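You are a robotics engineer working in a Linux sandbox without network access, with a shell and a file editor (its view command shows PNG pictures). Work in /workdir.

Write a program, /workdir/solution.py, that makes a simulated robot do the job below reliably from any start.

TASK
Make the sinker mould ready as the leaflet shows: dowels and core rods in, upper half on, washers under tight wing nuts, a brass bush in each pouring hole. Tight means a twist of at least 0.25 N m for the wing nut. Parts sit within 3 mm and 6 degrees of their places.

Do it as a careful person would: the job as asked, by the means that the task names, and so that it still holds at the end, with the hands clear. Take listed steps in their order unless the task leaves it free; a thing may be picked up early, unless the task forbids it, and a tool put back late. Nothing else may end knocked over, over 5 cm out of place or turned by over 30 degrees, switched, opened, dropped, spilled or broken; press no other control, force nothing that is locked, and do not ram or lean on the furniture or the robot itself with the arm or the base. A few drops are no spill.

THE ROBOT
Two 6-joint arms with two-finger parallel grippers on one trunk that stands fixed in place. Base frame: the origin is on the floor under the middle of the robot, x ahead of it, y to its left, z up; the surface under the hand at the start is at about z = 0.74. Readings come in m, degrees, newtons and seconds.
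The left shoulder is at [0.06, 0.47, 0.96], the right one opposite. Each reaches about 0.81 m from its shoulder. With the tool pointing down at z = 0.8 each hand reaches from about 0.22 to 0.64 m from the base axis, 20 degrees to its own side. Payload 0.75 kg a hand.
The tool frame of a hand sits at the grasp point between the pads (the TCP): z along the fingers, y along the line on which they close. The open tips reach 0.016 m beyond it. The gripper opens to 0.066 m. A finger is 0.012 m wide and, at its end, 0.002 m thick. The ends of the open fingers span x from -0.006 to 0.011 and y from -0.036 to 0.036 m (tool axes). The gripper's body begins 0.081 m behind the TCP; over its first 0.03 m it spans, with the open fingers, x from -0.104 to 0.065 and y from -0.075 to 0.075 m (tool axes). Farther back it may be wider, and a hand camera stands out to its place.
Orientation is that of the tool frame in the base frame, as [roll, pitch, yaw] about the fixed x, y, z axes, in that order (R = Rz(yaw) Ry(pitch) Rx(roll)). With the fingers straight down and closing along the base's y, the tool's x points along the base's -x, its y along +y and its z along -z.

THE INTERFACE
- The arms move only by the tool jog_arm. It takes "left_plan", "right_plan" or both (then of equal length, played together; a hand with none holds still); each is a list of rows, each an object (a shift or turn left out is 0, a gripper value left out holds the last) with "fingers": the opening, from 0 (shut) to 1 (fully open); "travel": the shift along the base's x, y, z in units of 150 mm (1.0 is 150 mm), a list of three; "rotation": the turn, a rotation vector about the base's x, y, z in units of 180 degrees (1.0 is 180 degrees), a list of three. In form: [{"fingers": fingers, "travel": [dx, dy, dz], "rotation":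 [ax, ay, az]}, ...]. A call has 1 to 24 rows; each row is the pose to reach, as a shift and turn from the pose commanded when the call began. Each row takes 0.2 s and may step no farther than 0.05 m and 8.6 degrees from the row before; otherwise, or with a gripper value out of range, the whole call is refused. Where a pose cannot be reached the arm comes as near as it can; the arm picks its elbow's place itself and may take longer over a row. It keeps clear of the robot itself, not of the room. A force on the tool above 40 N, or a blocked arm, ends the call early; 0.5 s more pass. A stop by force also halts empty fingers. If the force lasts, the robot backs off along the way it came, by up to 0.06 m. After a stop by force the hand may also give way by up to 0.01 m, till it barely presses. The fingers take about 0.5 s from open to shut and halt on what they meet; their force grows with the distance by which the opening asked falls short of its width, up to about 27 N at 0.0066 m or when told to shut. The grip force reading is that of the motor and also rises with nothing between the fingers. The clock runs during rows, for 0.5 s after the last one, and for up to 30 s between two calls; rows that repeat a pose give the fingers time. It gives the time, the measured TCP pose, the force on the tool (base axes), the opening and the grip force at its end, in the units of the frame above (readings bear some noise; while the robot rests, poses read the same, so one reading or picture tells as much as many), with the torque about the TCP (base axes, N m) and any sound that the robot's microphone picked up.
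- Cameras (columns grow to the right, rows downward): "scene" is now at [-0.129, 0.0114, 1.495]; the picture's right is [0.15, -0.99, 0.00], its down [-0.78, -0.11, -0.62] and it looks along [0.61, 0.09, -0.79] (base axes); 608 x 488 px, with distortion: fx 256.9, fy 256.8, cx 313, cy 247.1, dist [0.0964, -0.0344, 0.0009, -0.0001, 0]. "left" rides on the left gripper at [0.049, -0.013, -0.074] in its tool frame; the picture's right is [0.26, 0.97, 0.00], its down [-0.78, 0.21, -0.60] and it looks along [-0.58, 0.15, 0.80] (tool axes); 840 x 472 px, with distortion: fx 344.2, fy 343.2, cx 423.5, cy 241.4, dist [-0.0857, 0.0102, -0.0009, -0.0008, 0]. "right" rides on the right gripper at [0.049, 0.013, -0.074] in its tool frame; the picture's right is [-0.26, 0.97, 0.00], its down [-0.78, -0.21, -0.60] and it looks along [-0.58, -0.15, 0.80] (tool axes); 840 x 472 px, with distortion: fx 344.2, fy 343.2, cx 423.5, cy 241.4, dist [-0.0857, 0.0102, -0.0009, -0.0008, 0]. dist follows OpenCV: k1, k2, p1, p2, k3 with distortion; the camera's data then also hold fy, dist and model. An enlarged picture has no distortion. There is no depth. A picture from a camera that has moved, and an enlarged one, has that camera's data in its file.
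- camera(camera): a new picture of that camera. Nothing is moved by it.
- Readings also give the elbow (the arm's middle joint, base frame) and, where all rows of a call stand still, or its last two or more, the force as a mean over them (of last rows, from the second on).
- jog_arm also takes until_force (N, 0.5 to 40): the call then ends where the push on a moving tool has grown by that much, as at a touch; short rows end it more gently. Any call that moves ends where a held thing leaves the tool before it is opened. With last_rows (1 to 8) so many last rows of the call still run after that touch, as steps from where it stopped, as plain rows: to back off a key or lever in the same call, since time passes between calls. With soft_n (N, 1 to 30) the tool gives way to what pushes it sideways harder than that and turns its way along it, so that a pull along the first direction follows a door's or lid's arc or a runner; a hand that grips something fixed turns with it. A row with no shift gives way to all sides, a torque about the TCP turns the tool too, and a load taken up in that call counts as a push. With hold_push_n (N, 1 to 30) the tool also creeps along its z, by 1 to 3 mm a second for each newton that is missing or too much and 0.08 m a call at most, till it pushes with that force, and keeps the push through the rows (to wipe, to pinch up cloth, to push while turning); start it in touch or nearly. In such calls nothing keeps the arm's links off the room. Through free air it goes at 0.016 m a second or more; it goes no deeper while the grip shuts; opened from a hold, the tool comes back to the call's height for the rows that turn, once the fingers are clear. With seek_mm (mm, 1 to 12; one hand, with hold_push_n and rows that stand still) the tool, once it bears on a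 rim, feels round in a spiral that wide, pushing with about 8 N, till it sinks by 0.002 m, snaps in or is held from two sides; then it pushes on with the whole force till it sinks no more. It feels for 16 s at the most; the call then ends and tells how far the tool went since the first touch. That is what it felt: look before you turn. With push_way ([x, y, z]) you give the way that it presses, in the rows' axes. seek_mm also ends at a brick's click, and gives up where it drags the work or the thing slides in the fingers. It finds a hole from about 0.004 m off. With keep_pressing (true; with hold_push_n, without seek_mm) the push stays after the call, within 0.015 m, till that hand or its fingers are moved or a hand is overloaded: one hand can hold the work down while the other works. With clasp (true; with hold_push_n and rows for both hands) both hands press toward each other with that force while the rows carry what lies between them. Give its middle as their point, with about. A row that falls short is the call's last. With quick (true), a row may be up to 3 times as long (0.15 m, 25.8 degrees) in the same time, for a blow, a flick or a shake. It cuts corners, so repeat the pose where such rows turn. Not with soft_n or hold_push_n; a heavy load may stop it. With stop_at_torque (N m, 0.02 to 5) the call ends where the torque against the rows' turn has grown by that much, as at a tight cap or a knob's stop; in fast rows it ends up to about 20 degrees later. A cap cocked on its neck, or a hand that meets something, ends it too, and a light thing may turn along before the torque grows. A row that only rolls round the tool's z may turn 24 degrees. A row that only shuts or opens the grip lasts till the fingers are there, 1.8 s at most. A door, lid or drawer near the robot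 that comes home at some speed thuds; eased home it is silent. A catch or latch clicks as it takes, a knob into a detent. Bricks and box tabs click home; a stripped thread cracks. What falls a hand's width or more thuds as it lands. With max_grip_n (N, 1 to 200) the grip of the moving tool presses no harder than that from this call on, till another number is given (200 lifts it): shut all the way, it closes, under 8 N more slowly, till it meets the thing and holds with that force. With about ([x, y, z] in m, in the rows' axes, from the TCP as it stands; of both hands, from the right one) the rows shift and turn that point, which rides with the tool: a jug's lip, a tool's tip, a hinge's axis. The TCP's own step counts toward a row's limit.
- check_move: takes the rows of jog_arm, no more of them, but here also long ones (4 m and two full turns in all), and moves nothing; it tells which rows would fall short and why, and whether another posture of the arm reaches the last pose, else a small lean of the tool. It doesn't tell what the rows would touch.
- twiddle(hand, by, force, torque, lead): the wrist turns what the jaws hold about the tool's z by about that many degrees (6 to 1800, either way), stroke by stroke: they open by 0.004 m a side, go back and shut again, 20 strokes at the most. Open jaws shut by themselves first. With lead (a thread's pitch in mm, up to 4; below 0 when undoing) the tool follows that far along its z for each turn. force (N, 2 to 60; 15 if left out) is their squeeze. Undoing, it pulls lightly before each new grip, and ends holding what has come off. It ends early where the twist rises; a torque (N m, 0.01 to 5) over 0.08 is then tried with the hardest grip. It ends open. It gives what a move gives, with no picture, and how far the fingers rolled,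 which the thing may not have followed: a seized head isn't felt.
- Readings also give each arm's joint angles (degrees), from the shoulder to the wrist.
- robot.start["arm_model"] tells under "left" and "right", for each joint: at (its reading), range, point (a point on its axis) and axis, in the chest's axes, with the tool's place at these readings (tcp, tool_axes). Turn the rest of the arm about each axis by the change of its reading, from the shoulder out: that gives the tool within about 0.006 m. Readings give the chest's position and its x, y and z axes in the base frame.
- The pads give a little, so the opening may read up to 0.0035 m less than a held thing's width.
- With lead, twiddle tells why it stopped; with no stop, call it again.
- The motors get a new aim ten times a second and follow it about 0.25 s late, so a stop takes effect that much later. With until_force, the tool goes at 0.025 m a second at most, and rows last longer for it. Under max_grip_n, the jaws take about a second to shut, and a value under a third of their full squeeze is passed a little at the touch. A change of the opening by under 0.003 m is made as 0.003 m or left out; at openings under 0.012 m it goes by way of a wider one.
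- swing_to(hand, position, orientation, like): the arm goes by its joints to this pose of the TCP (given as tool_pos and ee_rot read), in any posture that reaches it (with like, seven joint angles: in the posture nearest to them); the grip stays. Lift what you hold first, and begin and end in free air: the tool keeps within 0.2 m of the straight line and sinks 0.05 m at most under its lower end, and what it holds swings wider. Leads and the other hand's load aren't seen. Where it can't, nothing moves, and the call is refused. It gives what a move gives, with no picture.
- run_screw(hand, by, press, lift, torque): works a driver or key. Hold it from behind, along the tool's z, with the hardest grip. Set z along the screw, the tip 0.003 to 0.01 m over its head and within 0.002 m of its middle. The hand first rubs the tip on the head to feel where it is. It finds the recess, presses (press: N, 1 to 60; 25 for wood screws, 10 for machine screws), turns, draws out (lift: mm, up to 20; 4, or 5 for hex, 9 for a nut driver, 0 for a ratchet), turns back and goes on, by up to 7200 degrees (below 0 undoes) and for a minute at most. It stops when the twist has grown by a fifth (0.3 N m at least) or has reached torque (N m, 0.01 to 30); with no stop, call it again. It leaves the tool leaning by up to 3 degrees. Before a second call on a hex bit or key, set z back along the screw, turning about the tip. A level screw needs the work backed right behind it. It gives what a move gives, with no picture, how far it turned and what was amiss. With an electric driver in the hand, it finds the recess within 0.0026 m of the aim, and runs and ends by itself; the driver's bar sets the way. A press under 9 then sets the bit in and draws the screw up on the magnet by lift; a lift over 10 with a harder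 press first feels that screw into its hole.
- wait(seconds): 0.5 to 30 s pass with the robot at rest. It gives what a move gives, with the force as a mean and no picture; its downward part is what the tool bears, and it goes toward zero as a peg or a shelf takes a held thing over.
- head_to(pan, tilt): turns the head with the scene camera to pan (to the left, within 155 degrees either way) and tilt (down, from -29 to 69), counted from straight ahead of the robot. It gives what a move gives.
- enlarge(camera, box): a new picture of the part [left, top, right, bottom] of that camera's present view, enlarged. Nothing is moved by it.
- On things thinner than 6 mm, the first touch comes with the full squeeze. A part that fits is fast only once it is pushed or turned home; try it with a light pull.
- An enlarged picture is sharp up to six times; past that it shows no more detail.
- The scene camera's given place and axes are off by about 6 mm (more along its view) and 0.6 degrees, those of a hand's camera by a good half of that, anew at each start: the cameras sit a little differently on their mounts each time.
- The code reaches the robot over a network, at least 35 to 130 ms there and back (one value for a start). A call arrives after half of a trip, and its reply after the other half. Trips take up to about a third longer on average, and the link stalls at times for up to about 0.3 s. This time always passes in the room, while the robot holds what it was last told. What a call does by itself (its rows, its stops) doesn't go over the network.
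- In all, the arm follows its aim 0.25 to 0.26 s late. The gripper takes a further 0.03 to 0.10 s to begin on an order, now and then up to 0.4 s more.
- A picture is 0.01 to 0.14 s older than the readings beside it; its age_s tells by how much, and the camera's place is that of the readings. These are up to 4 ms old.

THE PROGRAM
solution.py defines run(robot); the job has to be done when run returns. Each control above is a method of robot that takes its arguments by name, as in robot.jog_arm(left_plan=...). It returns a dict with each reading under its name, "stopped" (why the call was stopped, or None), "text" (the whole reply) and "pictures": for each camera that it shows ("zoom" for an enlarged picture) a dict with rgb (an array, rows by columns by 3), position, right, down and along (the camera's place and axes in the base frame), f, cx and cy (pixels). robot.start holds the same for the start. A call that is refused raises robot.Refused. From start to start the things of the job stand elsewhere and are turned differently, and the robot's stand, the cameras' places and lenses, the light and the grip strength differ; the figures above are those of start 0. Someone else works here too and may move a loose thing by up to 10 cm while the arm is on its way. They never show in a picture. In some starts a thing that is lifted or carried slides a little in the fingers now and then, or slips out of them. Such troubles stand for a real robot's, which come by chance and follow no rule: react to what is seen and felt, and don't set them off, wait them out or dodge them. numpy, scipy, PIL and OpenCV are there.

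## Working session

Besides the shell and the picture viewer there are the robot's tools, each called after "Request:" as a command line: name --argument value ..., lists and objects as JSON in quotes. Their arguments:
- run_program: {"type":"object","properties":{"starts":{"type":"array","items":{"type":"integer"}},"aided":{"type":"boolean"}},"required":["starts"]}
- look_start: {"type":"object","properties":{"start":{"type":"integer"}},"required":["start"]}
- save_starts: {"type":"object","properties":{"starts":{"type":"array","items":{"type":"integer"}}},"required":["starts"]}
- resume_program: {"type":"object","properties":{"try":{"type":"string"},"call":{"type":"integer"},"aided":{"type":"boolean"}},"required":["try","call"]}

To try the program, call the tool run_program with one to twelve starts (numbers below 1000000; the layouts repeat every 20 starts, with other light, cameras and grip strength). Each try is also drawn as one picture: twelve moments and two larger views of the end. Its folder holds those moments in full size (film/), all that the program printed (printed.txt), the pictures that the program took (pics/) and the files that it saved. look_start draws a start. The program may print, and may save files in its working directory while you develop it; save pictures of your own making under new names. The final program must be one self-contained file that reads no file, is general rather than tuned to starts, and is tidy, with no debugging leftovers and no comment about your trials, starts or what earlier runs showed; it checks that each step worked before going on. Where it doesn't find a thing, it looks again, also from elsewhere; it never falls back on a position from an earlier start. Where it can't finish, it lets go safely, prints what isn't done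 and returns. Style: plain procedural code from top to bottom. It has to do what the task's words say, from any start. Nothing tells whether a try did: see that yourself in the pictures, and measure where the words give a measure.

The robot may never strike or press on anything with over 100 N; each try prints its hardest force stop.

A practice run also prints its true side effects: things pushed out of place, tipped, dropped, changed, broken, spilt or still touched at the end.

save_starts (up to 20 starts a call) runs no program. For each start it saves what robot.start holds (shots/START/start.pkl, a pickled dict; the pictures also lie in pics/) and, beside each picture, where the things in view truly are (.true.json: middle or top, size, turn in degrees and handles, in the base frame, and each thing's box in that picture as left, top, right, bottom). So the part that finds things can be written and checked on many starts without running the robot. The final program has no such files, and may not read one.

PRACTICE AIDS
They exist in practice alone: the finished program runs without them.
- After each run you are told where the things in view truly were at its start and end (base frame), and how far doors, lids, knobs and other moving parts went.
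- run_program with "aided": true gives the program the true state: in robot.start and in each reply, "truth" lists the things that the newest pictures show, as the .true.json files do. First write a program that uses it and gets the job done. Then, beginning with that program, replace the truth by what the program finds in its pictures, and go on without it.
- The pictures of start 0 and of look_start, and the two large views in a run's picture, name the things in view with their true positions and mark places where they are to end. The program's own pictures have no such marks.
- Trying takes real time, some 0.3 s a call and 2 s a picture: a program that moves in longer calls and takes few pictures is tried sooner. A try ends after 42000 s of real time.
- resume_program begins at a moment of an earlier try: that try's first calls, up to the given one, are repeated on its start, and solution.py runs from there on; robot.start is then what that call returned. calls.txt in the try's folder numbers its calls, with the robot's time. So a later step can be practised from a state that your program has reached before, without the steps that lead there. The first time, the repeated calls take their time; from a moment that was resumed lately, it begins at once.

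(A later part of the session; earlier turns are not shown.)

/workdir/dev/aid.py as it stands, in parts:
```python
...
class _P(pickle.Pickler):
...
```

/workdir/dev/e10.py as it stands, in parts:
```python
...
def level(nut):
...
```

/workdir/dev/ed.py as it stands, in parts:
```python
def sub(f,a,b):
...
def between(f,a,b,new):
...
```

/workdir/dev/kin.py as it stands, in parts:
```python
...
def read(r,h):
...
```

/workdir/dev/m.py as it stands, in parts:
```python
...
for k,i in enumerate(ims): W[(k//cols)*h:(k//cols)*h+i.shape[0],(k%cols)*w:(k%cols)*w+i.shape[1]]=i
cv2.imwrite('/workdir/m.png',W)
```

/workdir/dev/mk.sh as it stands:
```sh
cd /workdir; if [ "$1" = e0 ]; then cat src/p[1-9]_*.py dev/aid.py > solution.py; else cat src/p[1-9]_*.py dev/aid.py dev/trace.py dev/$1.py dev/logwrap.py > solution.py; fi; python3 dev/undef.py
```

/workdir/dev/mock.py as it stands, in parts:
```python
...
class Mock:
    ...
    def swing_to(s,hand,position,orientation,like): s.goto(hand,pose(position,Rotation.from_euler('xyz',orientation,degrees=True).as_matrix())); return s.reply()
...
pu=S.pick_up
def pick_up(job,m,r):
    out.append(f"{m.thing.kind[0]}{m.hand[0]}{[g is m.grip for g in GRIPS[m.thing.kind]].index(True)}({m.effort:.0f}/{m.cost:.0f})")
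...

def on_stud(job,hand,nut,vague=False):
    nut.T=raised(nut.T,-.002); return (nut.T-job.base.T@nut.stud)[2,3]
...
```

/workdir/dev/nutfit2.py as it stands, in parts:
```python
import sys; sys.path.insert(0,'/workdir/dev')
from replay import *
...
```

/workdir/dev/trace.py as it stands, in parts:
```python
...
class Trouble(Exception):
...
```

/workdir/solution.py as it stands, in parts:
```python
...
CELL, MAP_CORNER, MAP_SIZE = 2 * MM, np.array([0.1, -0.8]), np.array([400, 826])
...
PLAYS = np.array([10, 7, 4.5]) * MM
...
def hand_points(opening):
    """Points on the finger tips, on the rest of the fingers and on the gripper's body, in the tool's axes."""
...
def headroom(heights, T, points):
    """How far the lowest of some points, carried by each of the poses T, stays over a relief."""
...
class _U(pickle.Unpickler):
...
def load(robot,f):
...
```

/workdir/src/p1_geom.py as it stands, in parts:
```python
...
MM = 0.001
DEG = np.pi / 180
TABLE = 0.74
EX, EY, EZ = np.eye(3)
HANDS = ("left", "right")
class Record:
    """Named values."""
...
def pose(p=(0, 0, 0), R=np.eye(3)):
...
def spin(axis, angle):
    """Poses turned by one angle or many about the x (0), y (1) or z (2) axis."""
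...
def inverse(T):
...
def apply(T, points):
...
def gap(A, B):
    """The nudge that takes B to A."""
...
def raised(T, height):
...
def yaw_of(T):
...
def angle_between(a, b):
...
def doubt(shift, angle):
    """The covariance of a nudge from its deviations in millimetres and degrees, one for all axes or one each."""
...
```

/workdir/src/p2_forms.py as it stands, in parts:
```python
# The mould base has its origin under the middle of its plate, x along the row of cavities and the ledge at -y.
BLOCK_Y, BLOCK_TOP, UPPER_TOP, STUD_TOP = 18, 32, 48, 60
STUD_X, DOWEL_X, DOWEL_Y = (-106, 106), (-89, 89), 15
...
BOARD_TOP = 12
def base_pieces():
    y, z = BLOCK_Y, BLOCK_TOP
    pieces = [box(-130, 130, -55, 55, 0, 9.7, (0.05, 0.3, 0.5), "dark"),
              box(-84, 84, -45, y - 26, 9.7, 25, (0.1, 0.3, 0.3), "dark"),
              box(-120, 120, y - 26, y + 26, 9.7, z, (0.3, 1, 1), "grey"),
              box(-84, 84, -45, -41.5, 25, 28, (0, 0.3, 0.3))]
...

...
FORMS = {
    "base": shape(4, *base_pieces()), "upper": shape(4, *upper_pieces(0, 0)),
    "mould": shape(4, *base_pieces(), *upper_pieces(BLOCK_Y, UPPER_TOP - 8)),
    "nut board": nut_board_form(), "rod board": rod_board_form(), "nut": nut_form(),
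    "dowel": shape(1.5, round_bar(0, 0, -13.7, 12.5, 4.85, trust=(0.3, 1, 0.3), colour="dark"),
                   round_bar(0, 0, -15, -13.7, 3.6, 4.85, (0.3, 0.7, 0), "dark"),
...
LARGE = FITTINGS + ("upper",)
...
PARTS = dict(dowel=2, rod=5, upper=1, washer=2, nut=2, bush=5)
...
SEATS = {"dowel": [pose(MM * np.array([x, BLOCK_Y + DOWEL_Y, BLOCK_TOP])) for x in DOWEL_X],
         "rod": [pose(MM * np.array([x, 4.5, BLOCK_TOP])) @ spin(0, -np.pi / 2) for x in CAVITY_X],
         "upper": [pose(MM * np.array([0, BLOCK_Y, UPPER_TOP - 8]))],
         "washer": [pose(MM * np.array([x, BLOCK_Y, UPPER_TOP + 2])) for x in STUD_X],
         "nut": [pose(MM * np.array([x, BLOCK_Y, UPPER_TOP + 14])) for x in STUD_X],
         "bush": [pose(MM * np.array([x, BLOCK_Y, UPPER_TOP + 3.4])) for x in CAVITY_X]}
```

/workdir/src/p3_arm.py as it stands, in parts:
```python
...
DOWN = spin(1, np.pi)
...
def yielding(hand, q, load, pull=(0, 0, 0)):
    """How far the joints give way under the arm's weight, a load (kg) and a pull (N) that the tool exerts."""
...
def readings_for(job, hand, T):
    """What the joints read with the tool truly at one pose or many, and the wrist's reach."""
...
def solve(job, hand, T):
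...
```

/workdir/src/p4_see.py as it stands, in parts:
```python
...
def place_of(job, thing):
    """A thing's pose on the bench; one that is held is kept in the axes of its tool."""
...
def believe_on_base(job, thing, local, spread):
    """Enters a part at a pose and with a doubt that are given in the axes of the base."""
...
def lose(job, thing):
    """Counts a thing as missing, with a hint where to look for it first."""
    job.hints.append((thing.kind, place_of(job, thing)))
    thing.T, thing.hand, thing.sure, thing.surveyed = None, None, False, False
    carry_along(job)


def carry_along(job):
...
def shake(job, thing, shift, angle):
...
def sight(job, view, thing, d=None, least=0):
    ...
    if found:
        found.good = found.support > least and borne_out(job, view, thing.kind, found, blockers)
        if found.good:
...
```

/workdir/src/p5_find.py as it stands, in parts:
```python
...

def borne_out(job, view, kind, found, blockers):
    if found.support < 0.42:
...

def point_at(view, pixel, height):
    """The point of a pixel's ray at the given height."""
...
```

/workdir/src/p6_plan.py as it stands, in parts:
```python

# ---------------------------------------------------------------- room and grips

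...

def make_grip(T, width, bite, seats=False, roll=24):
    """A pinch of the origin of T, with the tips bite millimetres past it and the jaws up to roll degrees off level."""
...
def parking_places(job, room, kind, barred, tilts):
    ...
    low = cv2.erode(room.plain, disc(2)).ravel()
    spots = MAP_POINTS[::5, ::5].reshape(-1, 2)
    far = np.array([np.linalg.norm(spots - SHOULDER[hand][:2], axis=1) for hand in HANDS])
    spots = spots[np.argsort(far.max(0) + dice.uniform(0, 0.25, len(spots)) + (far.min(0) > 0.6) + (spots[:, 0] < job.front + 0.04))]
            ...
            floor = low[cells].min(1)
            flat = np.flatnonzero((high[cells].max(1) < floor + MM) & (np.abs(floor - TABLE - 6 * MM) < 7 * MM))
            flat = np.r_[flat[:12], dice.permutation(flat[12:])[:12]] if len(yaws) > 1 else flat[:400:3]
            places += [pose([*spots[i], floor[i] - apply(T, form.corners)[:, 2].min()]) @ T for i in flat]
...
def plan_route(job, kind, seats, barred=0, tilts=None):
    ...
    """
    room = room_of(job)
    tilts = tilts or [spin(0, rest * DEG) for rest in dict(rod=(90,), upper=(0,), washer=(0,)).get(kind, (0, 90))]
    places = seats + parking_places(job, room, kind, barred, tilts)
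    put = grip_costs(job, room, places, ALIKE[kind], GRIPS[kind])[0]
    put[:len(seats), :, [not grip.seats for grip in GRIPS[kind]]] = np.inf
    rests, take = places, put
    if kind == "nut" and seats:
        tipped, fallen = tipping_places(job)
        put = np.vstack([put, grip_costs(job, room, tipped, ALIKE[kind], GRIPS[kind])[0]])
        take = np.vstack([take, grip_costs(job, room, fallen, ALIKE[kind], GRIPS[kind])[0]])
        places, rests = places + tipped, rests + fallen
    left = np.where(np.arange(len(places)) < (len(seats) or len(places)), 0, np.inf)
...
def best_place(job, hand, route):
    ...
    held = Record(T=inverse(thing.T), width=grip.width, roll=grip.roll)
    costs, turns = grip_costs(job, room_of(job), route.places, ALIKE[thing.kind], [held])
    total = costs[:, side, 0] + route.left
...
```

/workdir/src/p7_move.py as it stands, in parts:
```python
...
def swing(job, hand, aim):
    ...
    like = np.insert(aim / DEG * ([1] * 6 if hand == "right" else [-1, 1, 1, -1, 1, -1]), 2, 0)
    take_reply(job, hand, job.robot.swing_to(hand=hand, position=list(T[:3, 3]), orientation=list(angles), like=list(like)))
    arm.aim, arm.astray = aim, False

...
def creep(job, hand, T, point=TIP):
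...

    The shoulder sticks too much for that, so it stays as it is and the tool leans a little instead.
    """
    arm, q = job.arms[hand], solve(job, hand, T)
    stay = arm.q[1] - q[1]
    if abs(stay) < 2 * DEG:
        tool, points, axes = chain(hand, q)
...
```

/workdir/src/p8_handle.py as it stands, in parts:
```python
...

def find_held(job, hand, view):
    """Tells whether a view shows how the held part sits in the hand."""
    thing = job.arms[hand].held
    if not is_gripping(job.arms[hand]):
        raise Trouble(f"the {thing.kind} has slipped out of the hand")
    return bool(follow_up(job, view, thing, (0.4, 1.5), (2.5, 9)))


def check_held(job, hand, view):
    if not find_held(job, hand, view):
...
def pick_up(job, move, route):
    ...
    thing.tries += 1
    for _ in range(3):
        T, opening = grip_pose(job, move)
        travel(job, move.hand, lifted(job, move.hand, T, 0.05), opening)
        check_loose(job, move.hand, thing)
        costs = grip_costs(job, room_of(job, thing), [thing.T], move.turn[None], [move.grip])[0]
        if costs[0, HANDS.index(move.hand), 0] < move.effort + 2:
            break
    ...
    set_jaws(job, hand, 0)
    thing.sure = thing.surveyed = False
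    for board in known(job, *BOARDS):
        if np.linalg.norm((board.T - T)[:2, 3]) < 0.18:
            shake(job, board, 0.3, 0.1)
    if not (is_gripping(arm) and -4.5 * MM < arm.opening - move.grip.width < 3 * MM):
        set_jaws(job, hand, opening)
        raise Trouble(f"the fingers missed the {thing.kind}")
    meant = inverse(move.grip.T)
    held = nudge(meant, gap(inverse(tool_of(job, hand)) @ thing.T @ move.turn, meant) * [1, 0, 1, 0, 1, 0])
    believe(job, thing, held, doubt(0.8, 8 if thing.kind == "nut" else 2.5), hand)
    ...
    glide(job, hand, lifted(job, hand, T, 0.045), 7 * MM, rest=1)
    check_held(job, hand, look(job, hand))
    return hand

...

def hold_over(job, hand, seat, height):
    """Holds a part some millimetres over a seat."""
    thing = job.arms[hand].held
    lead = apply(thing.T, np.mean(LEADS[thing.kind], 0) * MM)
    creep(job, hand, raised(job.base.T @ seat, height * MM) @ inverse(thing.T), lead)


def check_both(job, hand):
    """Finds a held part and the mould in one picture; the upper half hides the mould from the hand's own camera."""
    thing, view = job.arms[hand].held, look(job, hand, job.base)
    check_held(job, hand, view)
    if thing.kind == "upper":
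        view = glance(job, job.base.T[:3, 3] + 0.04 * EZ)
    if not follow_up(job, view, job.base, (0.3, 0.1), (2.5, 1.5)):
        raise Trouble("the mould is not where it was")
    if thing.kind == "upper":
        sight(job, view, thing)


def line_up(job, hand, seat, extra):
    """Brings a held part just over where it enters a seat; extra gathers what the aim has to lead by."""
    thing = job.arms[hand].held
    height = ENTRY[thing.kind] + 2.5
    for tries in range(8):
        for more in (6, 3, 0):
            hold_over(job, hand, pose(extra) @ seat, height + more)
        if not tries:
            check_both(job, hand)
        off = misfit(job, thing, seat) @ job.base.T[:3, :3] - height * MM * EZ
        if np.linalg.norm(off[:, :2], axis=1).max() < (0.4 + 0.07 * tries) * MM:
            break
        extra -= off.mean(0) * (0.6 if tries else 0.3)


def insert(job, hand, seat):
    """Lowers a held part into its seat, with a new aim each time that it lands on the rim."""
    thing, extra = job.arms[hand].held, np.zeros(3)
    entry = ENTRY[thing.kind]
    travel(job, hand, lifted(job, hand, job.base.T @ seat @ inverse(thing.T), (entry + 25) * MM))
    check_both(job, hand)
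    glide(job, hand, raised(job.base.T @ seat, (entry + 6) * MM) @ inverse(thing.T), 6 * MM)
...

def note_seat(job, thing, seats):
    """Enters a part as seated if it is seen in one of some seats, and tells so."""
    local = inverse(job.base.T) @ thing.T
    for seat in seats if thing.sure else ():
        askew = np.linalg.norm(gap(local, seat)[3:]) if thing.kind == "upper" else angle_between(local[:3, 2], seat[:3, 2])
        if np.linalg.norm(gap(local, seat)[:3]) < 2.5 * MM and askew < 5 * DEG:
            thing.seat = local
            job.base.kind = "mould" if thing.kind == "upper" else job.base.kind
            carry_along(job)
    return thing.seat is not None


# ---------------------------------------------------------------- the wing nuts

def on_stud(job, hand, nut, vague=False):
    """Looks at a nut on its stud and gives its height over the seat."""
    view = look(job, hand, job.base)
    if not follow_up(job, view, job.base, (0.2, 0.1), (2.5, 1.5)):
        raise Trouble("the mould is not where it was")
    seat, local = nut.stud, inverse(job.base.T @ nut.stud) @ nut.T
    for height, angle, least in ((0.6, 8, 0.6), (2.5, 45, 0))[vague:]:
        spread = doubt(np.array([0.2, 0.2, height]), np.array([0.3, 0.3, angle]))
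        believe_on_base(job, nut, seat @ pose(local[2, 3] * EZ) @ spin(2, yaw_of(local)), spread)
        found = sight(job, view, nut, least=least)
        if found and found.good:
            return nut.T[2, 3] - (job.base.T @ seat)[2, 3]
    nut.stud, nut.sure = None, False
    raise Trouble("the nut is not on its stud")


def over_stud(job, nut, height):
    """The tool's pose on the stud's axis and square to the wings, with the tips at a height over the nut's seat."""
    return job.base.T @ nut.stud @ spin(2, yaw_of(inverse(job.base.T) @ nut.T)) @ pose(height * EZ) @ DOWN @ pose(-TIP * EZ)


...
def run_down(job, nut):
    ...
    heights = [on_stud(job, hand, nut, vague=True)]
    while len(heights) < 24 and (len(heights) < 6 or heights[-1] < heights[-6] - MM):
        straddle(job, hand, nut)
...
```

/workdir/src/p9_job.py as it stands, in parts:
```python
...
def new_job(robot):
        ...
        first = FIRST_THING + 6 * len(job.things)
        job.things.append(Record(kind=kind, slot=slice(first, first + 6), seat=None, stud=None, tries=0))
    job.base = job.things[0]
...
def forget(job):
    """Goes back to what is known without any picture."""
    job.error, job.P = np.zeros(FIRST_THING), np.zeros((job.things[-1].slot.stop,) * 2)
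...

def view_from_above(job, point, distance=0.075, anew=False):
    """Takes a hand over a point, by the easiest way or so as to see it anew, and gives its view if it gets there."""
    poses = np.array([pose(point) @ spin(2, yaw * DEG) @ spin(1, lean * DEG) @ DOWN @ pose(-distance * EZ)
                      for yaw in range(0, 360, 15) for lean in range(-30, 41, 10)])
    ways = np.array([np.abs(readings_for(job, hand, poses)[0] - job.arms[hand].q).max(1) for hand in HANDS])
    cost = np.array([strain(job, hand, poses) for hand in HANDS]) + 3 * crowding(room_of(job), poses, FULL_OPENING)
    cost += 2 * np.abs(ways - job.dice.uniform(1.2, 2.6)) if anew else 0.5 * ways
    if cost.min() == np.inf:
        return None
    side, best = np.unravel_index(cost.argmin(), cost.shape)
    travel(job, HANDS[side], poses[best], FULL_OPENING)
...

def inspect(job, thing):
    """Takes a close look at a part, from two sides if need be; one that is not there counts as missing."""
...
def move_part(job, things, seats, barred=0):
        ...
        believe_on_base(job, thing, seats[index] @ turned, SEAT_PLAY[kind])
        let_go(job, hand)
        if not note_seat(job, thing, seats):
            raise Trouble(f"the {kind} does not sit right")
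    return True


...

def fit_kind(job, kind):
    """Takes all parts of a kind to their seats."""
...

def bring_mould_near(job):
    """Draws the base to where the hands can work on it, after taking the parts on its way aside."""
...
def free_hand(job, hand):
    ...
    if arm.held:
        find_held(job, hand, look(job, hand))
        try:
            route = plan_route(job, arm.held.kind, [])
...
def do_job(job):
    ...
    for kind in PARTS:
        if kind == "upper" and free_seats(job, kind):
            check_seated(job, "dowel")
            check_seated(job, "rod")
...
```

```bash
cd /workdir; cp -r src src_bak33; cat dev/ed.py; cat > /tmp/ed1.py <<'E'
import sys; sys.path.insert(0,'/workdir/dev')
from ed import *
sub('p4_see','found.good = found.support > least and borne_out(job, view, thing.kind, found, blockers)','found.good = found.support > least and borne_out(job, view, thing, found, blockers)')
between('p5_find','def borne_out','def point_at','''def borne_out(job, view, thing, found, blockers):
    """Whether a fit is to be believed; where the edges of a small loose part leave that open, its colour decides."""
    if found.support > 0.66 or thing.hand or thing.kind not in PARTS or thing.kind in LARGE:
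        return found.support > 0.42
    return found.support > 0.42 and colour_match(job, view, FORMS[thing.kind], found.T, blockers) > 0.2


''')
sub('p7_move','''    take_reply(job, hand, job.robot.swing_to(hand=hand, position=list(T[:3, 3]), orientation=list(angles), like=list(like)))
''','''    for _ in range(3):
        reply = job.robot.swing_to(hand=hand, position=list(T[:3, 3]), orientation=list(angles), like=list(like))
        if arm.held or "left the tool" not in (reply["stopped"] or ""):
            break
    take_reply(job, hand, reply)
''')
sub('p7_move','''    The shoulder sticks too much for that, so it stays as it is and the tool leans a little instead.
''','''    The shoulder sticks too much for that, so it stays as it is and the tool leans a little instead;
    less so with the upper half, which jams on its dowels unless it is level.
''')
sub('p7_move','if abs(stay) < 2 * DEG:','if abs(stay) < (0.6 if arm.load else 2) * DEG:')
between('p6_plan','    costs, turns = grip_costs(job, room_of(job), route.places','# ------','''    room = room_of(job)
    for drop in (0, 3 * MM, 6 * MM):
        costs, turns = grip_costs(job, room, [raised(T, drop) for T in route.places], ALIKE[thing.kind], [held])
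        total = costs[:, side, 0] + route.left
        total[:route.seats] += 0 if grip.seats else np.inf
        if total.min(initial=np.inf) < np.inf:
            return total.argmin(), ALIKE[thing.kind][turns[total.argmin(), side, 0]]
    raise Trouble(f"no way to put the {thing.kind} down")


''')
between('p8_handle','def find_held','def pick_up','''def find_held(job, hand, view):
    """Tells whether a view shows how the held part sits in the hand."""
    thing = job.arms[hand].held
    if not is_gripping(job.arms[hand]):
        raise Trouble(f"the {thing.kind} has slipped out of the hand")
    return bool(follow_up(job, view, thing, (0.4, 1.5), (2.5, 9)))


''')
sub('p8_handle','''    check_held(job, hand, look(job, hand))
    return hand''','''    find_held(job, hand, look(job, hand))
    return hand''')
between('p8_handle','def hold_over','def insert','''def hold_over(job, hand, seat, height):
    """Holds a part some millimetres over a seat; a nut keeps the heading that it has."""
    thing, goal = job.arms[hand].held, raised(job.base.T @ seat, height * MM)
    if thing.kind == "nut":
        goal = goal @ spin(2, yaw_of(inverse(goal) @ place_of(job, thing)))
    creep(job, hand, goal @ inverse(thing.T), apply(thing.T, np.mean(LEADS[thing.kind], 0) * MM))


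def check_both(job, hand):
    """Finds the mould and, as it tells, the held part in one picture.

    The upper half hides the mould from the hand's own camera, so there the scene camera helps out.
    """
    thing, view = job.arms[hand].held, look(job, hand, job.base)
    seen = find_held(job, hand, view)
    if thing.kind == "upper":
        view = glance(job, job.base.T[:3, 3] + 0.04 * EZ)
    if not follow_up(job, view, job.base, (0.3, 0.1), (2.5, 1.5)):
        raise Trouble("the mould is not where it was")
    if thing.kind == "upper":
        sight(job, view, thing)
    return seen


def line_up(job, hand, seat, extra):
    """Brings a held part just over where it enters a seat; extra gathers what the aim has to lead by."""
    thing, seen = job.arms[hand].held, False
    height = ENTRY[thing.kind] + 2.5
    for tries in range(8):
        for more in (6, 3, 0):
            hold_over(job, hand, pose(extra) @ seat, height + more)
        seen = seen or check_both(job, hand)
        if not seen and tries > 1:
            raise Trouble(f"the {thing.kind} is not seen in the hand")
        off = misfit(job, thing, seat) @ job.base.T[:3, :3] - height * MM * EZ
        if seen and np.linalg.norm(off[:, :2], axis=1).max() < (0.4 + 0.07 * tries) * MM:
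            break
        extra -= off.mean(0) * (0.6 if tries else 0.3)


''')
between('p8_handle','def note_seat','# -------','''def note_seat(job, thing, seats):
    """Enters a part as seated if it is seen in one of some seats, and tells so; a rod in its groove can't be high."""
    local = inverse(job.base.T) @ thing.T
    leeway = np.array([1.5, 2.8, 5] if thing.kind == "rod" else [2.5, 2.5, 2.5]) * MM
    for seat in seats if thing.sure else ():
        askew = np.linalg.norm(gap(local, seat)[3:]) if thing.kind == "upper" else angle_between(local[:3, 2], seat[:3, 2])
        if np.linalg.norm(gap(local, seat)[:3] / leeway) < 1 and askew < (1 if thing.kind == "upper" else 5) * DEG:
            thing.seat = local
            job.base.kind = "mould" if thing.kind == "upper" else job.base.kind
            carry_along(job)
    return thing.seat is not None


def sticks(job, upper):
    """Whether the upper half is over its seat, but higher at one end."""
    off = misfit(job, upper, SEATS["upper"][0])
    return upper.sure and np.abs(off[:, :2]).max() < 3 * MM and 2.5 * MM < off[:, 2].max() < ENTRY["upper"] * MM


def press_home(job, upper):
    """Presses with shut fingers on the high end of the upper half."""
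    point = apply(upper.T, np.array([np.sign(upper.T[2, 0]) * 84, -6, 8]) * MM)
    hand, T = pose_over(job, point, TIP[2], 0)
    if hand:
        travel(job, hand, lifted(job, hand, T, 0.03), 0)
        glide(job, hand, T, 5 * MM)
        q = solve(job, hand, raised(T, TABLE + UPPER_TOP * MM - point[2]))
        send(job, hand, [aim_for(job.arms[hand], hand, q, job.arms[hand].q) + yielding(hand, q, 0, -force * EZ)
                         - yielding(hand, q, 0) for force in (0, 4, 8, 12, 12, 12, 6, 0)])
        glide(job, hand, lifted(job, hand, T, 0.05), rest=1, opening=FULL_OPENING)
        upper.sure = bool(follow_up(job, look(job, hand, upper), upper, (0.3, 0.2), (3, 2)))


''')
between('p8_handle','def on_stud','def over_stud','''def find_on_stud(job, view, nut, seat, vague):
    """Tells whether a view shows a nut on a stud, about as it is believed to be or else turned any way."""
    def try_at(yaw, play, least):
        spread = doubt(np.array([0.2, 0.2, play]), np.array([0.3, 0.3, 9]))
        believe_on_base(job, nut, seat @ pose(np.clip(local[2, 3], 0, 8 * MM) * EZ) @ spin(2, yaw), spread)
        return sight(job, view, nut, least=least) or Record(support=0, good=False)

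    local = inverse(job.base.T @ seat) @ nut.T
    if not vague and try_at(yaw_of(local), 0.6, 0.6).good:
        return True
    return try_at(max(np.arange(0, 180, 18) * DEG, key=lambda yaw: try_at(yaw, 3, 1).support), 3, 0.5).good


def on_stud(job, hand, nut, vague=False):
    """Looks at a nut on its stud and gives its height over the seat."""
    view = look(job, hand, job.base)
    if not follow_up(job, view, job.base, (0.2, 0.1), (2.5, 1.5)):
        raise Trouble("the mould is not where it was")
    if not find_on_stud(job, view, nut, nut.stud, vague):
        nut.stud = None
        lose(job, nut)
        raise Trouble("the nut is not on its stud")
    return nut.T[2, 3] - (job.base.T @ nut.stud)[2, 3]


''')
sub('p8_handle','while len(heights) < 24 and (len(heights) < 6 or heights[-1] < heights[-6] - MM):','while len(heights) < 28 and (len(heights) < 9 or heights[-1] < max(heights[-7:]) - MM):')
# pose_over
sub('p6_plan','''def make_grip(''','''def pose_over(job, point, distance, opening, anew=False):
    """The hand and pose, pointing at a point from a distance, that are easiest to get to or that see it anew."""
    poses = np.array([pose(point) @ spin(2, yaw * DEG) @ spin(1, lean * DEG) @ DOWN @ pose(-distance * EZ)
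                      for yaw in range(0, 360, 15) for lean in range(-30, 41, 10)])
    ways = np.array([np.abs(readings_for(job, hand, poses)[0] - job.arms[hand].q).max(1) for hand in HANDS])
    cost = np.array([strain(job, hand, poses) for hand in HANDS]) + 3 * crowding(room_of(job), poses, opening)
    cost += 2 * np.abs(ways - job.dice.uniform(1.2, 2.6)) if anew else 0.5 * ways
    side, best = np.unravel_index(cost.argmin(), cost.shape)
    return HANDS[side] if cost.min() < np.inf else None, poses[best]


def make_grip(''')
between('p9_job','def view_from_above','def inspect(','''def view_from_above(job, point, distance=0.075, anew=False):
    """Takes a hand over a point and gives its view, if one gets there."""
    hand, T = pose_over(job, point, distance, FULL_OPENING, anew)
    if hand is None:
        return None
    travel(job, hand, T, FULL_OPENING)
    return look(job, hand)


''')
sub('p9_job','''        let_go(job, hand)
        if not note_seat(job, thing, seats):''','''        let_go(job, hand)
        for _ in range(3):
            if kind == "upper" and sticks(job, thing):
                press_home(job, thing)
        if not note_seat(job, thing, seats):''')
between('p9_job','def fit_kind','def bring_mould_near','''def search_seats(job, kind):
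    """Looks whether a part that is missing is in a seat after all."""
    for seat in free_seats(job, kind):
        for thing in missing(job, kind)[:1]:
            view = view_from_above(job, (job.base.T @ seat)[:3, 3], anew=True)
            believe_on_base(job, thing, raised(seat, 4 * MM * (kind == "nut")), SEAT_PLAY[kind])
            if view and kind == "nut" and find_on_stud(job, view, thing, seat, vague=True):
                thing.stud = seat
            elif view and kind != "nut" and follow_up(job, view, thing, (0.3, 1), (1, 3)):
                thing.sure = True
            else:
                thing.T = None


def fit_kind(job, kind):
    """Takes all parts of a kind to their seats."""
    while free_seats(job, kind):
        inspect_all(job)
        for search_there in (search_seats, search_bench):
            if not loose(job, kind):
                search_there(job, kind)
        if kind != "nut" and any(note_seat(job, thing, free_seats(job, kind)) for thing in loose(job, kind)):
            continue
        things = [thing for thing in loose(job, kind) if thing.tries < MOST_TRIES]
        started = [thing for thing in things if thing.stud is not None]
        if not things:
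            raise Trouble(f"no {kind} is to be had")
        if started:
            run_down(job, started[0])
        elif not move_part(job, things, free_seats(job, kind)):
            make_room(job, things)


''')
sub('p9_job','''        if kind == "upper" and free_seats(job, kind):
''','''        if kind == "upper" and any(not lies_on_mould(job, upper) for upper in loose(job, kind)):
''')
sub('p9_job','''        thing.T, thing.hand, thing.sure, thing.surveyed = None, None, False, False


def survey''','''        thing.sure = thing.surveyed = False
        if thing.T is not None and thing.kind in LARGE:
            shake(job, thing, 5, 1)
        else:
            thing.T = None
    carry_along(job)


def survey''')
sub('p9_job','"""Goes back to what is known without any picture."""','"""Goes back to what is known without any picture, but for the rough places of the large things."""')
sub('p9_job','slot=slice(first, first + 6), seat=None, stud=None, tries=0))','slot=slice(first, first + 6), T=None, hand=None, seat=None, stud=None, tries=0))')
E
python3 /tmp/ed1.py; echo "MOST_IDLE=4" > dev/e6.py; bash dev/mk.sh e0; cat dev/mock.py | head -80
```

```text
def sub(f,a,b):
    f='/workdir/'+(f if '/' in f else 'src/'+f+'.py'); s=open(f).read(); assert s.count(a)==1,(f,a,s.count(a)); open(f,'w').write(s.replace(a,b))
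def between(f,a,b,new):
    f='/workdir/'+(f if '/' in f else 'src/'+f+'.py'); s=open(f).read(); i=s.index(a); j=s.index(b,i) if b else len(s); open(f,'w').write(s[:i]+new+s[j:])
from replay import *
import solution as S
class Mock:
    """kinematic stand-in: catches plain bugs, counts rows"""
    def __init__(s,job): s.job=job; s.cmd={h:PARKED[h] for h in HANDS}; s.open={h:.066 for h in HANDS}; s.t=0; s.way={h:np.zeros(6) for h in HANDS}; s.q={h:joints_for(h,PARKED[h])[0] for h in HANDS}; s.width=0
    Refused=KeyError
    def head_to(s,**k): pass
    def reply(s):
        r=dict(stopped=None,text='')
        for h in HANDS:
            T=chain(h,s.q[h])[0]; r.update({h+'_tool_pos':T[:3,3],h+'_ee_rot':Rotation.from_matrix(T[:3,:3]).as_euler('xyz',degrees=True),h+'_opening':s.open[h],h+'_wrist_force':np.zeros(3),h+'_moment':np.array([0,0,.7])})
        return r
    def goto(s,h,T):
        a,reach=joints_for(h,T); assert reach<.604,reach
        q=a-yielding(h,s.q[h],s.job.arms[h].load); s.q[h]=np.clip(s.q[h],q-FRICTION_LAG,q+FRICTION_LAG); s.cmd[h]=T
    def swing_to(s,hand,position,orientation,like): s.goto(hand,pose(position,Rotation.from_euler('xyz',orientation,degrees=True).as_matrix())); return s.reply()
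    def jog_arm(s,left_plan=None,right_plan=None,**k):
        h='left' if left_plan else 'right'; T0=s.cmd[h]; s.t+=.7
        for r in left_plan or right_plan:
            s.goto(h,nudge(T0,np.r_[np.array(r.get('travel',[0,0,0]))*.15,np.array(r['rotation'])*np.pi])); s.t+=.2
            if 'fingers' in r: s.open[h]=r['fingers']*.066 or s.width
        return s.reply()
S.look=lambda *a,**k:True; S.glance=S.look; S.discover=S.chart_clutter=lambda *a:None; S.survey=lambda job:[park(job,h) for h in HANDS]; S.follow_up=lambda *a:True; S.identify=lambda *a:True; S.sight=lambda *a:None
gp=S.grip_pose
def grip_pose(job,m): job.robot.width=m.grip.width; return gp(job,m)
S.grip_pose=grip_pose
dr=S.drag; S.yielding=lambda h,q,l,p=None: yielding(h,q,l)
def drag(job,s):
    job.robot.width=.052; dr(job,s); job.base.T=pose([*s.states[-1][:2],TABLE])@spin(2,s.states[-1][2]); out.append('D')
S.drag=drag
pu=S.pick_up
def pick_up(job,m,r):
    out.append(f"{m.thing.kind[0]}{m.hand[0]}{[g is m.grip for g in GRIPS[m.thing.kind]].index(True)}({m.effort:.0f}/{m.cost:.0f})")
    if len(out)>45: raise Trouble('loop')
    return pu(job,m,r)
S.pick_up=pick_up

def on_stud(job,hand,nut,vague=False):
    nut.T=raised(nut.T,-.002); return (nut.T-job.base.T@nut.stud)[2,3]
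S.on_stud=on_stud
tw=S.twist
def twist(job,h): tw(job,h); return any(t.stud is not None and t.seat is None and (t.T-job.base.T@t.stud)[2,3]<.002 for t in job.things)
S.twist=twist; S.tighten=lambda *a:True; S.MOST_IDLE=3; S.forget=lambda job:None
for n in [int(a) for a in sys.argv[1:]] or SETS:
    r=Replay(n); S.forget=forget; job=new_job(r); S.forget=lambda job:None; old=pickle.load(open(f'/workdir/data/s{n}/job.pkl','rb')); job.clutter,job.front,job.scene=old.clutter,old.front,None
    job.clutter=np.where(job.clutter<TABLE-.001,job.clutter,cv2.morphologyEx(job.clutter,cv2.MORPH_CLOSE,np.ones((1,41))))
    for a,b in zip(job.things,old.things): a.T=b.T
    job.robot=Mock(job); out=[]; t=time.time()
    S.new_job=lambda r:job; S.run(job.robot)
    print(n,'cpu',round(time.time()-t),'sim',round(job.robot.t),' '.join(out),flush=True)
```

```bash
cd /workdir; (cd dev; python3 mock.py 0 2>&1 | tail -4 | cut -c1-420 & python3 mock.py 3 2>&1 | tail -4 | cut -c1-420; wait); bash dev/mk.sh e6
```

```text
no grip for a washer
no grip for a washer
Not in place: 1 washer, 2 nut, 5 bush
3 cpu 27 sim 416 D D dr41(2/4) dr81(2/13) dr25(1/6) rl18(0/0) rl18(0/0) rl18(0/0) rl17(0/1) rl99(0/6) rl57(0/1) ur11(1/2) wr7(0/1) nr20(1/1)
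The mould is ready.
0 cpu 37 sim 624 D dr36(0/0) dr41(1/2) rl54(0/1) rl19(0/1) rl18(0/1) rl20(0/1) rl21(1/2) ur5(0/0) wr7(0/1) wr11(1/5) nr23(0/31) nr0(0/0) nr19(1/32) nl0(0/1) bl36(0/0) bl37(0/0) bl37(1/1) bl27(2/4) bl56(0/10) bl28(3/4)
```

```bash
cd /workdir; bash dev/mk.sh e0; cd dev; cat > /tmp/dbg.py <<'E'
import sys; sys.argv=['mock.py','3']; sys.path.insert(0,'/workdir/dev')
src=open('/workdir/dev/mock.py').read().replace("for n in [int(a)","""mr=S.make_room
def make_room(job,things):
    t=things[0]; room=room_of(job,t); c=grip_costs(job,room,[t.T],ASKEW[t.kind],GRIPS[t.kind])[0][0]
    r=plan_route(job,t.kind,[job.base.T@s for s in free_seats(job,t.kind)])
    print('washer',t.T[:3,3],t.T[:3,2],'base',job.base.T[:3,3],yaw_of(job.base.T)/DEG,c.round(0),r.onward.round(0),[(o.kind,o.T[:3,3].round(3)) for o in loose(job) if np.linalg.norm((o.T-t.T)[:2,3])<.1]); return mr(job,things)
S.make_room=make_room
for n in [int(a)""")
exec(src)
E
python3 /tmp/dbg.py 2>&1 | head -12 | cut -c1-400
```

```text
washer [ 0.48 -0.2   0.75] [-0.05 -0.02  1.  ] base [0.4  0.04 0.74] -90.31152006771146 [[inf inf inf inf inf inf inf inf inf inf inf inf inf inf inf]
 [ 4.  3.  3.  2.  1.  1.  1.  0.  0.  1.  1.  2.  3.  3.  4.]] [[ 4.  3.  3.  2.  2.  1.  1.  0.  1.  1.  1.  2.  3.  3.  4.]
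 [inf inf inf inf inf inf inf inf inf inf inf inf inf inf inf]] [('washer', array([ 0.48, -0.2 ,  0.76])), ('nut', array([ 0.41, -0.23,  0.75]))]
washer [ 0.48 -0.2   0.75] [-0.05 -0.02  1.  ] base [0.4  0.04 0.74] -90.31152006771146 [[inf inf inf inf inf inf inf inf inf inf inf inf inf inf inf]
 [ 4.  3.  3.  2.  1.  1.  1.  0.  0.  1.  1.  2.  3.  3.  4.]] [[ 4.  3.  3.  2.  2.  1.  1.  0.  1.  1.  1.  2.  3.  3.  4.]
 [inf inf inf inf inf inf inf inf inf inf inf inf inf inf inf]] [('washer', array([ 0.48, -0.2 ,  0.76]))]
no grip for a washer
washer [ 0.48 -0.2   0.75] [-0.05 -0.02  1.  ] base [0.4  0.04 0.74] -90.31152006771146 [[inf inf inf inf inf inf inf inf inf inf inf inf inf inf inf]
 [ 4.  3.  3.  2.  1.  1.  1.  0.  0.  1.  1.  2.  3.  3.  4.]] [[ 4.  3.  3.  2.  2.  1.  1.  0.  1.  1.  1.  2.  3.  3.  4.]
 [inf inf inf inf inf inf inf inf inf inf inf inf inf inf inf]] [('washer', array([ 0.48, -0.2 ,  0.76]))]
no grip for a washer
washer [ 0.48 -0.2   0.75] [-0.05 -0.02  1.  ] base [0.4  0.04 0.74] -90.31152006771146 [[inf inf inf inf inf inf inf inf inf inf inf inf inf inf inf]
```

```bash
cd /workdir; cat > /tmp/ed1.py <<'E'
import sys; sys.path.insert(0,'/workdir/dev')
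from ed import *
sub('p6_plan','''            flat = np.flatnonzero((high[cells].max(1) < floor + MM) & (np.abs(floor - TABLE - 6 * MM) < 7 * MM))
''','''            flat = np.flatnonzero((high[cells].max(1) < floor + MM) & (np.abs(floor[:, None] - levels).min(1) < MM))
''')
sub('p6_plan','''    spots = MAP_POINTS[::5, ::5].reshape(-1, 2)
''','''    levels = TABLE + MM * np.array([0, PLATE_TOP, BOARD_TOP] + [UPPER_TOP] * (kind == "washer"))
    spots = MAP_POINTS[::5, ::5].reshape(-1, 2)
''')
sub('p2_forms','BLOCK_Y, BLOCK_TOP, UPPER_TOP, STUD_TOP = 18, 32, 48, 60','BLOCK_Y, PLATE_TOP, BLOCK_TOP, UPPER_TOP, STUD_TOP = 18, 9.7, 32, 48, 60')
sub('p2_forms','55, 0, 9.7,','55, 0, PLATE_TOP,')
sub('p2_forms','y - 26, 9.7, 25','y - 26, PLATE_TOP, 25')
sub('p2_forms','y + 26, 9.7, z,','y + 26, PLATE_TOP, z,')
E
python3 /tmp/ed1.py; bash dev/mk.sh e0; cd dev; (python3 mock.py 3 1 22 24 25 26 27 28 9 10 2>&1 | cut -c1-300 > /tmp/m1 & python3 mock.py 11 32 33 34 15 36 37 18 39 2>&1 | cut -c1-300 > /tmp/m2; wait); cat /tmp/m1 /tmp/m2 | grep -v "mould is ready"; cd ..; bash dev/mk.sh e6
```

```text
3 cpu 45 sim 696 D D dr41(2/4) dr81(2/13) dr25(1/6) rl18(0/0) rl18(0/0) rl18(0/0) rl17(0/1) rl99(0/6) rl57(0/1) ur11(1/2) wr7(0/1) wr9(1/8) wl8(1/2) nr20(0/31) nl0(0/0) nr20(1/33) nr0(2/2) bl34(0/0) bl37(0/0) bl34(0/0) bl27(2/4) bl55(0/10) bl27(2/5)
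no grip for a nut
no grip for a nut
no grip for a nut
no grip for a nut
Not in place: 1 nut, 5 bush
1 cpu 35 sim 512 rl99(6/6) D D D D dr36(0/0) dr30(1/4) rl18(0/0) rl18(0/0) rl55(0/0) rl17(0/1) rl8(2/5) ur16(0/1) wr7(0/1) wr13(3/7) nr20(0/32) nl0(0/0)
no grip for a nut
no grip for a nut
no grip for a nut
no grip for a nut
Not in place: 1 nut, 5 bush
22 cpu 38 sim 550 D D D dr36(0/0) dr29(1/4) rl19(0/0) rl20(0/0) rl18(0/1) rl19(0/1) rl99(0/6) rl54(0/0) ur17(1/8) ur23(0/1) wr7(1/1) wr7(1/8) wl9(2/3) nr21(0/31) nl0(0/0)
no grip for a rod
no grip for a rod
no grip for a rod
no grip for a rod
Not in place: 1 rod, 1 upper, 2 washer, 2 nut, 5 bush
24 cpu 26 sim 401 D D rl99(0/0) D D dr37(0/0) dr60(3/13) dr25(1/5) rl53(0/1) rl21(0/1) rl22(0/2) rl23(1/3)
25 cpu 30 sim 645 D D dr36(0/0) dr42(1/3) rl18(0/0) rl18(0/0) rl20(0/1) rl21(0/2) rl47(6/9) ur24(2/3) wr7(0/1) wr9(1/8) wl6(0/1) nr20(0/31) nl0(0/0) nr20(0/33) nr0(2/2) bl35(0/0) bl35(0/0) bl34(0/0) bl34(0/0) bl27(6/9)
26 cpu 33 sim 657 D D D D dr37(0/0) dr31(1/2) rl18(0/1) rl19(0/1) rl19(0/1) rl19(0/1) rl20(1/2) ur5(1/1) wr7(0/1) wr12(2/6) nr0(0/1) nr21(0/32) nl0(0/1) bl36(0/0) bl36(0/0) bl36(0/0) bl46(4/8) bl56(0/10) bl27(2/5)
27 cpu 39 sim 682 D D D dr37(0/0) dr104(1/11) dl46(3/5) rl52(0/1) rl52(0/1) rl21(0/1) rl52(1/2) rl99(1/7) rl52(0/1) ur4(1/3) wr7(0/1) wr6(1/7) wl6(0/1) nr20(1/32) nr0(0/1) nr20(4/36) nl0(0/1) bl35(0/0) bl35(0/0) bl35(0/0) bl35(0/0) bl35(0/0)
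28 cpu 31 sim 549 D dr36(0/0) dr41(1/2) rl18(0/0) rl18(0/0) rl18(0/1) rl18(0/1) rl56(3/3) ur18(0/0) wr7(1/1) wr11(1/4) nr21(0/31) nr0(0/0) nr16(6/37) nl0(0/1) bl35(0/0) bl35(0/0) bl34(0/1) bl39(0/1) bl40(1/2)
no grip for a nut
no grip for a nut
no grip for a nut
no grip for a nut
Not in place: 1 nut, 5 bush
9 cpu 22 sim 464 D D dr37(0/0) dr40(0/1) rl55(0/1) rl19(0/1) rl19(0/1) rl54(0/1) rl54(0/2) ur22(0/1) wr6(1/1) wr11(1/4) nr21(5/36) nl0(0/0)
10 cpu 34 sim 682 D D D dr37(0/0) dr33(0/1) rl18(0/1) rl19(0/1) rl21(0/2) rl58(1/9) rr50(1/2) rl16(0/9) rr49(2/3) ur6(0/0) wr7(0/1) wr10(1/3) nr23(0/31) nr0(0/0) nr19(0/32) nl0(0/0) bl35(0/0) bl34(0/0) bl34(1/1) bl27(2/4) bl43(3/5)
no grip for a rod
Traceback (most recent call last):
  File "/workdir/dev/mock.py", line 49, in <module>
    S.new_job=lambda r:job; S.run(job.robot)
                            ~~~~~^^^^^^^^^^^
  File "/workdir/solution.py", line 2326, in run
    clear_hands(job)
    ~~~~~~~~~~~^^^^^
  File "/workdir/solution.py", line 2306, in clear_hands
    free_hand(job, hand)
    ~~~~~~~~~^^^^^^^^^^^
  File "/workdir/solution.py", line 2279, in free_hand
    regain(job, hand)
    ~~~~~~^^^^^^^^^^^
  File "/workdir/solution.py", line 1578, in regain
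    glide(job, hand, lifted(job, hand, T, np.clip(TABLE + 0.2 - T[2, 3], 0.001, 0.09)))
    ~~~~~^^^^^^^^^^^^^^^^^^^^^^^^^^^^^^^^^^^^^^^^^^^^^^^^^^^^^^^^^^^^^^^^^^^^^^^^^^^^^^
  File "/workdir/solution.py", line 1531, in glide
    follow(job, hand, line_to(job, hand, T, pace), **options)
    ~~~~~~^^^^^^^^^^^^^^^^^^^^^^^^^^^^^^^^^^^^^^^^^^^^^^^^^^^
  File "/workdir/solution.py", line 1503, in follow
    send(job, hand, aims + aims[-1:] * rest, **options)
    ~~~~^^^^^^^^^^^^^^^^^^^^^^^^^^^^^^^^^^^^^^^^^^^^^^^
  File "/workdir/solution.py", line 1471, in send
    take_reply(job, hand, job.robot.jog_arm(**{hand + "_plan": rows}, **options))
                          ~~~~~~~~~~~~~~~~~^^^^^^^^^^^^^^^^^^^^^^^^^^^^^^^^^^^^^
  File "/workdir/dev/mock.py", line 20, in jog_arm
    s.goto(h,nudge(T0,np.r_[np.array(r.get('travel',[0,0,0]))*.15,np.array(r['rotation'])*np.pi])); s.t+=.2
    ~~~~~~^^^^^^^^^^^^^^^^^^^^^^^^^^^^^^^^^^^^^^^^^^^^^^^^^^^^^^^^^^^^^^^^^^^^^^^^^^^^^^^^^^^^^^^^
  File "/workdir/dev/mock.py", line 14, in goto
    a,reach=joints_for(h,T); assert reach<.604,reach
                                    ^^^^^^^^^^
AssertionError: 0.6043570140159487
```

```bash
cd /workdir; bash dev/mk.sh e0; cd dev; cat > dbg.py <<'E'
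import sys; sys.path.insert(0,'/workdir/dev')
src=open('/workdir/dev/mock.py').read().replace("for n in [int(a)","""mr=S.make_room
def make_room(job,things):
  for t in things:
    room=room_of(job,t); c=grip_costs(job,room,[t.T],ASKEW[t.kind],GRIPS[t.kind])[0][0]
    r=plan_route(job,t.kind,[job.base.T@s for s in free_seats(job,t.kind)])
    f=lambda a:[{int(i):int(x[i]) for i in np.flatnonzero(x<np.inf)[:7]} for x in a]
    print(t.kind,t.T[:3,3].round(3),'z',t.T[:3,2],'x',t.T[:3,0],'front',round(job.front,3),'base',job.base.T[:2,3],round(yaw_of(job.base.T)/DEG),'take',f(c),'onward',f(r.onward),[(o.kind,o.T[:3,3].round(3).tolist()) for o in loose(job) if o is not t and np.linalg.norm((o.T-t.T)[:2,3])<.1])
  job.robot,rb=None,job.robot; from solution import _P; _P(open(f'/tmp/stuck{n}.pkl','wb')).dump(job); job.robot=rb
  try: mr(job,things)
  except Trouble: raise SystemExit
S.make_room=make_room
for n in [int(a)""")
exec(src)
E
(for n in 1 22 9; do python3 dbg.py $n 2>&1 | tail -3 | cut -c1-520; done > /tmp/m1 & for n in 24 11; do python3 dbg.py $n 2>&1 | tail -3 | cut -c1-520; done > /tmp/m2; wait); cat /tmp/m1 /tmp/m2
```

```text
nut [ 0.51 -0.3   0.76] z [ 0.14 -0.99  0.02] x [0.99 0.14 0.02] front 0.34 base [0.39 0.02] -90 take [{}, {}] onward [{16: 31, 17: 31, 18: 31, 19: 31, 20: 31, 21: 31, 22: 31}, {0: 0, 1: 7, 2: 6, 3: 6, 4: 6, 5: 5, 6: 5}] []
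nut [ 0.38 -0.28  0.75] z [-0.91  0.41 -0.06] x [-0.41 -0.91  0.01] front 0.3 base [0.36 0.09] 90 take [{}, {}] onward [{0: 0, 1: 7, 2: 7, 3: 6, 4: 6, 5: 6, 6: 5}, {0: 0, 1: 7, 2: 6, 3: 6, 4: 6, 5: 5, 6: 5}] []
nut [ 0.57 -0.26  0.75] z [ 0.78 -0.62  0.06] x [0.62 0.78 0.  ] front 0.238 base [0.36 0.06] 126 take [{}, {}] onward [{0: 5, 1: 7, 2: 6, 3: 6, 4: 6, 5: 6, 6: 5}, {0: 0, 1: 7, 2: 6, 3: 6, 4: 6, 5: 6, 6: 5}] []
rod [0.65 0.39 0.75] z [ 0.83 -0.56  0.03] x [0.55 0.83 0.05] front 0.344 base [ 0.42 -0.01] 83 take [{76: 13, 77: 8, 78: 6, 79: 4, 80: 2, 81: 5, 99: 3}, {}] onward [{}, {7: 9, 8: 8, 9: 7, 10: 7, 11: 6, 12: 6, 13: 6}] []
rod [0.42 0.4  0.75] z [0.72 0.69 0.01] x [-0.69  0.72 -0.01] front 0.298 base [ 0.36 -0.01] -90 take [{}, {}] onward [{7: 3, 8: 3, 9: 2, 10: 2, 11: 2, 12: 2, 13: 2}, {7: 3, 8: 3, 9: 2, 10: 1, 11: 1, 12: 1, 13: 0}] []
```

```bash
cd /workdir/dev; cat > stuck.py <<'E'
import sys; sys.path.insert(0,'/workdir')
from solution import *
from solution import _U
ims=[]
for n,kind in ((1,'nut'),(22,'nut'),(9,'nut'),(24,'rod'),(11,'rod')):
    job=_U(open(f'/tmp/stuck{n}.pkl','rb')).load(); t=loose(job,kind)[0]
    h=room_of(job).plain; c=((t.T[:2,3]-MAP_CORNER)/CELL).astype(int); R=30 if kind=='nut' else 60
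    p=np.pad(h,R,mode='edge')[c[0]:c[0]+2*R,c[1]:c[1]+2*R][::-1,::-1]
    im=cv2.applyColorMap(np.clip((p-TABLE+.004)/.05*255,0,255).astype(np.uint8),cv2.COLORMAP_TURBO); im=cv2.resize(im,(300,300),interpolation=0); cv2.putText(im,str(n),(4,16),0,.6,(255,255,255)); ims.append(im)
    room=room_of(job,t); out=[]
    for g,grip in enumerate(GRIPS[kind]):
        T=t.T@ASKEW[kind]@grip.T; T=T[(T[:,2,2]<-.53)&(abs(T[:,2,1])<np.sin(grip.roll))]
        if len(T): out.append((g,np.round([strain(job,h,T).min() for h in HANDS]).tolist(),np.round(crowding(room,T,grip.width).min()).tolist()))
    print(n,t.T[2,3].round(4),[o for o in out if min(o[1])<np.inf][:9])
cv2.imwrite('/workdir/m.png',np.hstack(ims))
E
python3 stuck.py | cut -c1-400
```

```text
1 0.7583 [(16, [inf, 3.0], inf), (18, [inf, 0.0], inf), (20, [inf, 0.0], inf), (21, [inf, 0.0], inf), (22, [inf, 1.0], inf), (23, [inf, 1.0], inf)]
22 0.747 [(16, [inf, 3.0], inf), (17, [inf, 3.0], inf), (18, [inf, 2.0], inf), (19, [inf, 2.0], inf), (20, [inf, 1.0], inf), (21, [inf, 0.0], inf), (22, [inf, 1.0], inf), (23, [inf, 0.0], inf), (24, [inf, 1.0], inf)]
9 0.7466 [(20, [inf, 0.0], inf), (21, [inf, 0.0], inf), (22, [inf, 0.0], inf), (23, [inf, 1.0], inf), (24, [inf, 2.0], inf), (25, [inf, 3.0], inf)]
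24 0.7462 [(7, [4.0, inf], inf), (8, [4.0, inf], inf), (9, [3.0, inf], inf), (10, [3.0, inf], inf), (11, [2.0, inf], inf), (12, [2.0, inf], inf), (13, [1.0, inf], inf), (14, [1.0, inf], inf), (15, [0.0, inf], inf)]
11 0.7483 [(7, [3.0, inf], inf), (8, [3.0, inf], inf), (9, [2.0, inf], inf), (10, [2.0, inf], inf), (11, [2.0, inf], inf), (12, [2.0, inf], inf), (13, [1.0, inf], inf), (14, [1.0, inf], inf), (15, [1.0, inf], inf)]
```

View /workdir/m.png

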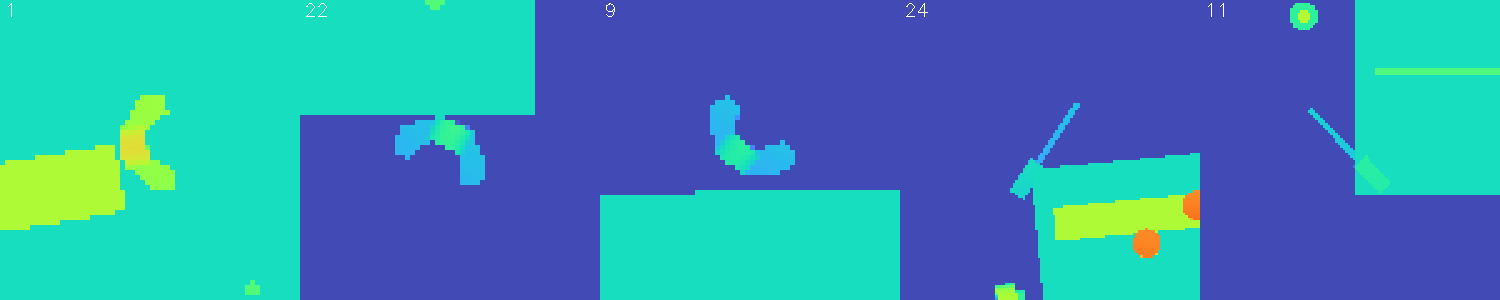

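```bash
cd /workdir/dev; cat > /tmp/s9.py <<'E'
import sys; sys.path.insert(0,'/workdir')
from solution import *
from solution import _U
job=_U(open(f'/tmp/stuck9.pkl','rb')).load(); t=loose(job,'nut')[0]; room=room_of(job,t)
for g in (20,21,22,23):
    grip=GRIPS['nut'][g]; T=t.T@ASKEW['nut']@grip.T; T=T[T[:,2,2]<-.5]
    tips,f,b=hand_points(grip.width+PLAYS[0]); edge = np.vstack([hand_points(grip.width + play)[0][:12] for play in (0, PLAYS[-1])])
    print(g,T[0,:3,2],T[0,:3,0],strain(job,'right',T),headroom(room.body,T,b)/MM,headroom(room.fingers,T,f)/MM,headroom(room.plain.ravel(),T,edge)/MM)
h=room.plain[::-1,::-1]; im=cv2.applyColorMap(np.clip((h-TABLE+.004)/.15*255,0,255).astype(np.uint8),cv2.COLORMAP_TURBO)
c=(MAP_SIZE-1-(t.T[:2,3]-MAP_CORNER)/CELL).astype(int); cv2.circle(im,(int(c[1]),int(c[0])),5,(255,255,255)); cv2.imwrite('/workdir/m.png',im)
E
python3 /tmp/s9.py
```

```text
20 [ 0.05 -0.04 -1.  ] [-0.62 -0.78 -0.  ] [0.18] [-257.9] [15.03] [5.16]
21 [ 0.05 -0.04 -1.  ] [0.62 0.78 0.  ] [0.38] [-257.91] [15.02] [5.16]
22 [ 0.21  0.17 -0.96] [-0.59 -0.77 -0.26] [0.49] [-292.99] [11.44] [3.89]
23 [ 0.21  0.17 -0.96] [0.59 0.77 0.26] [0.71] [-294.09] [10.77] [3.93]
```

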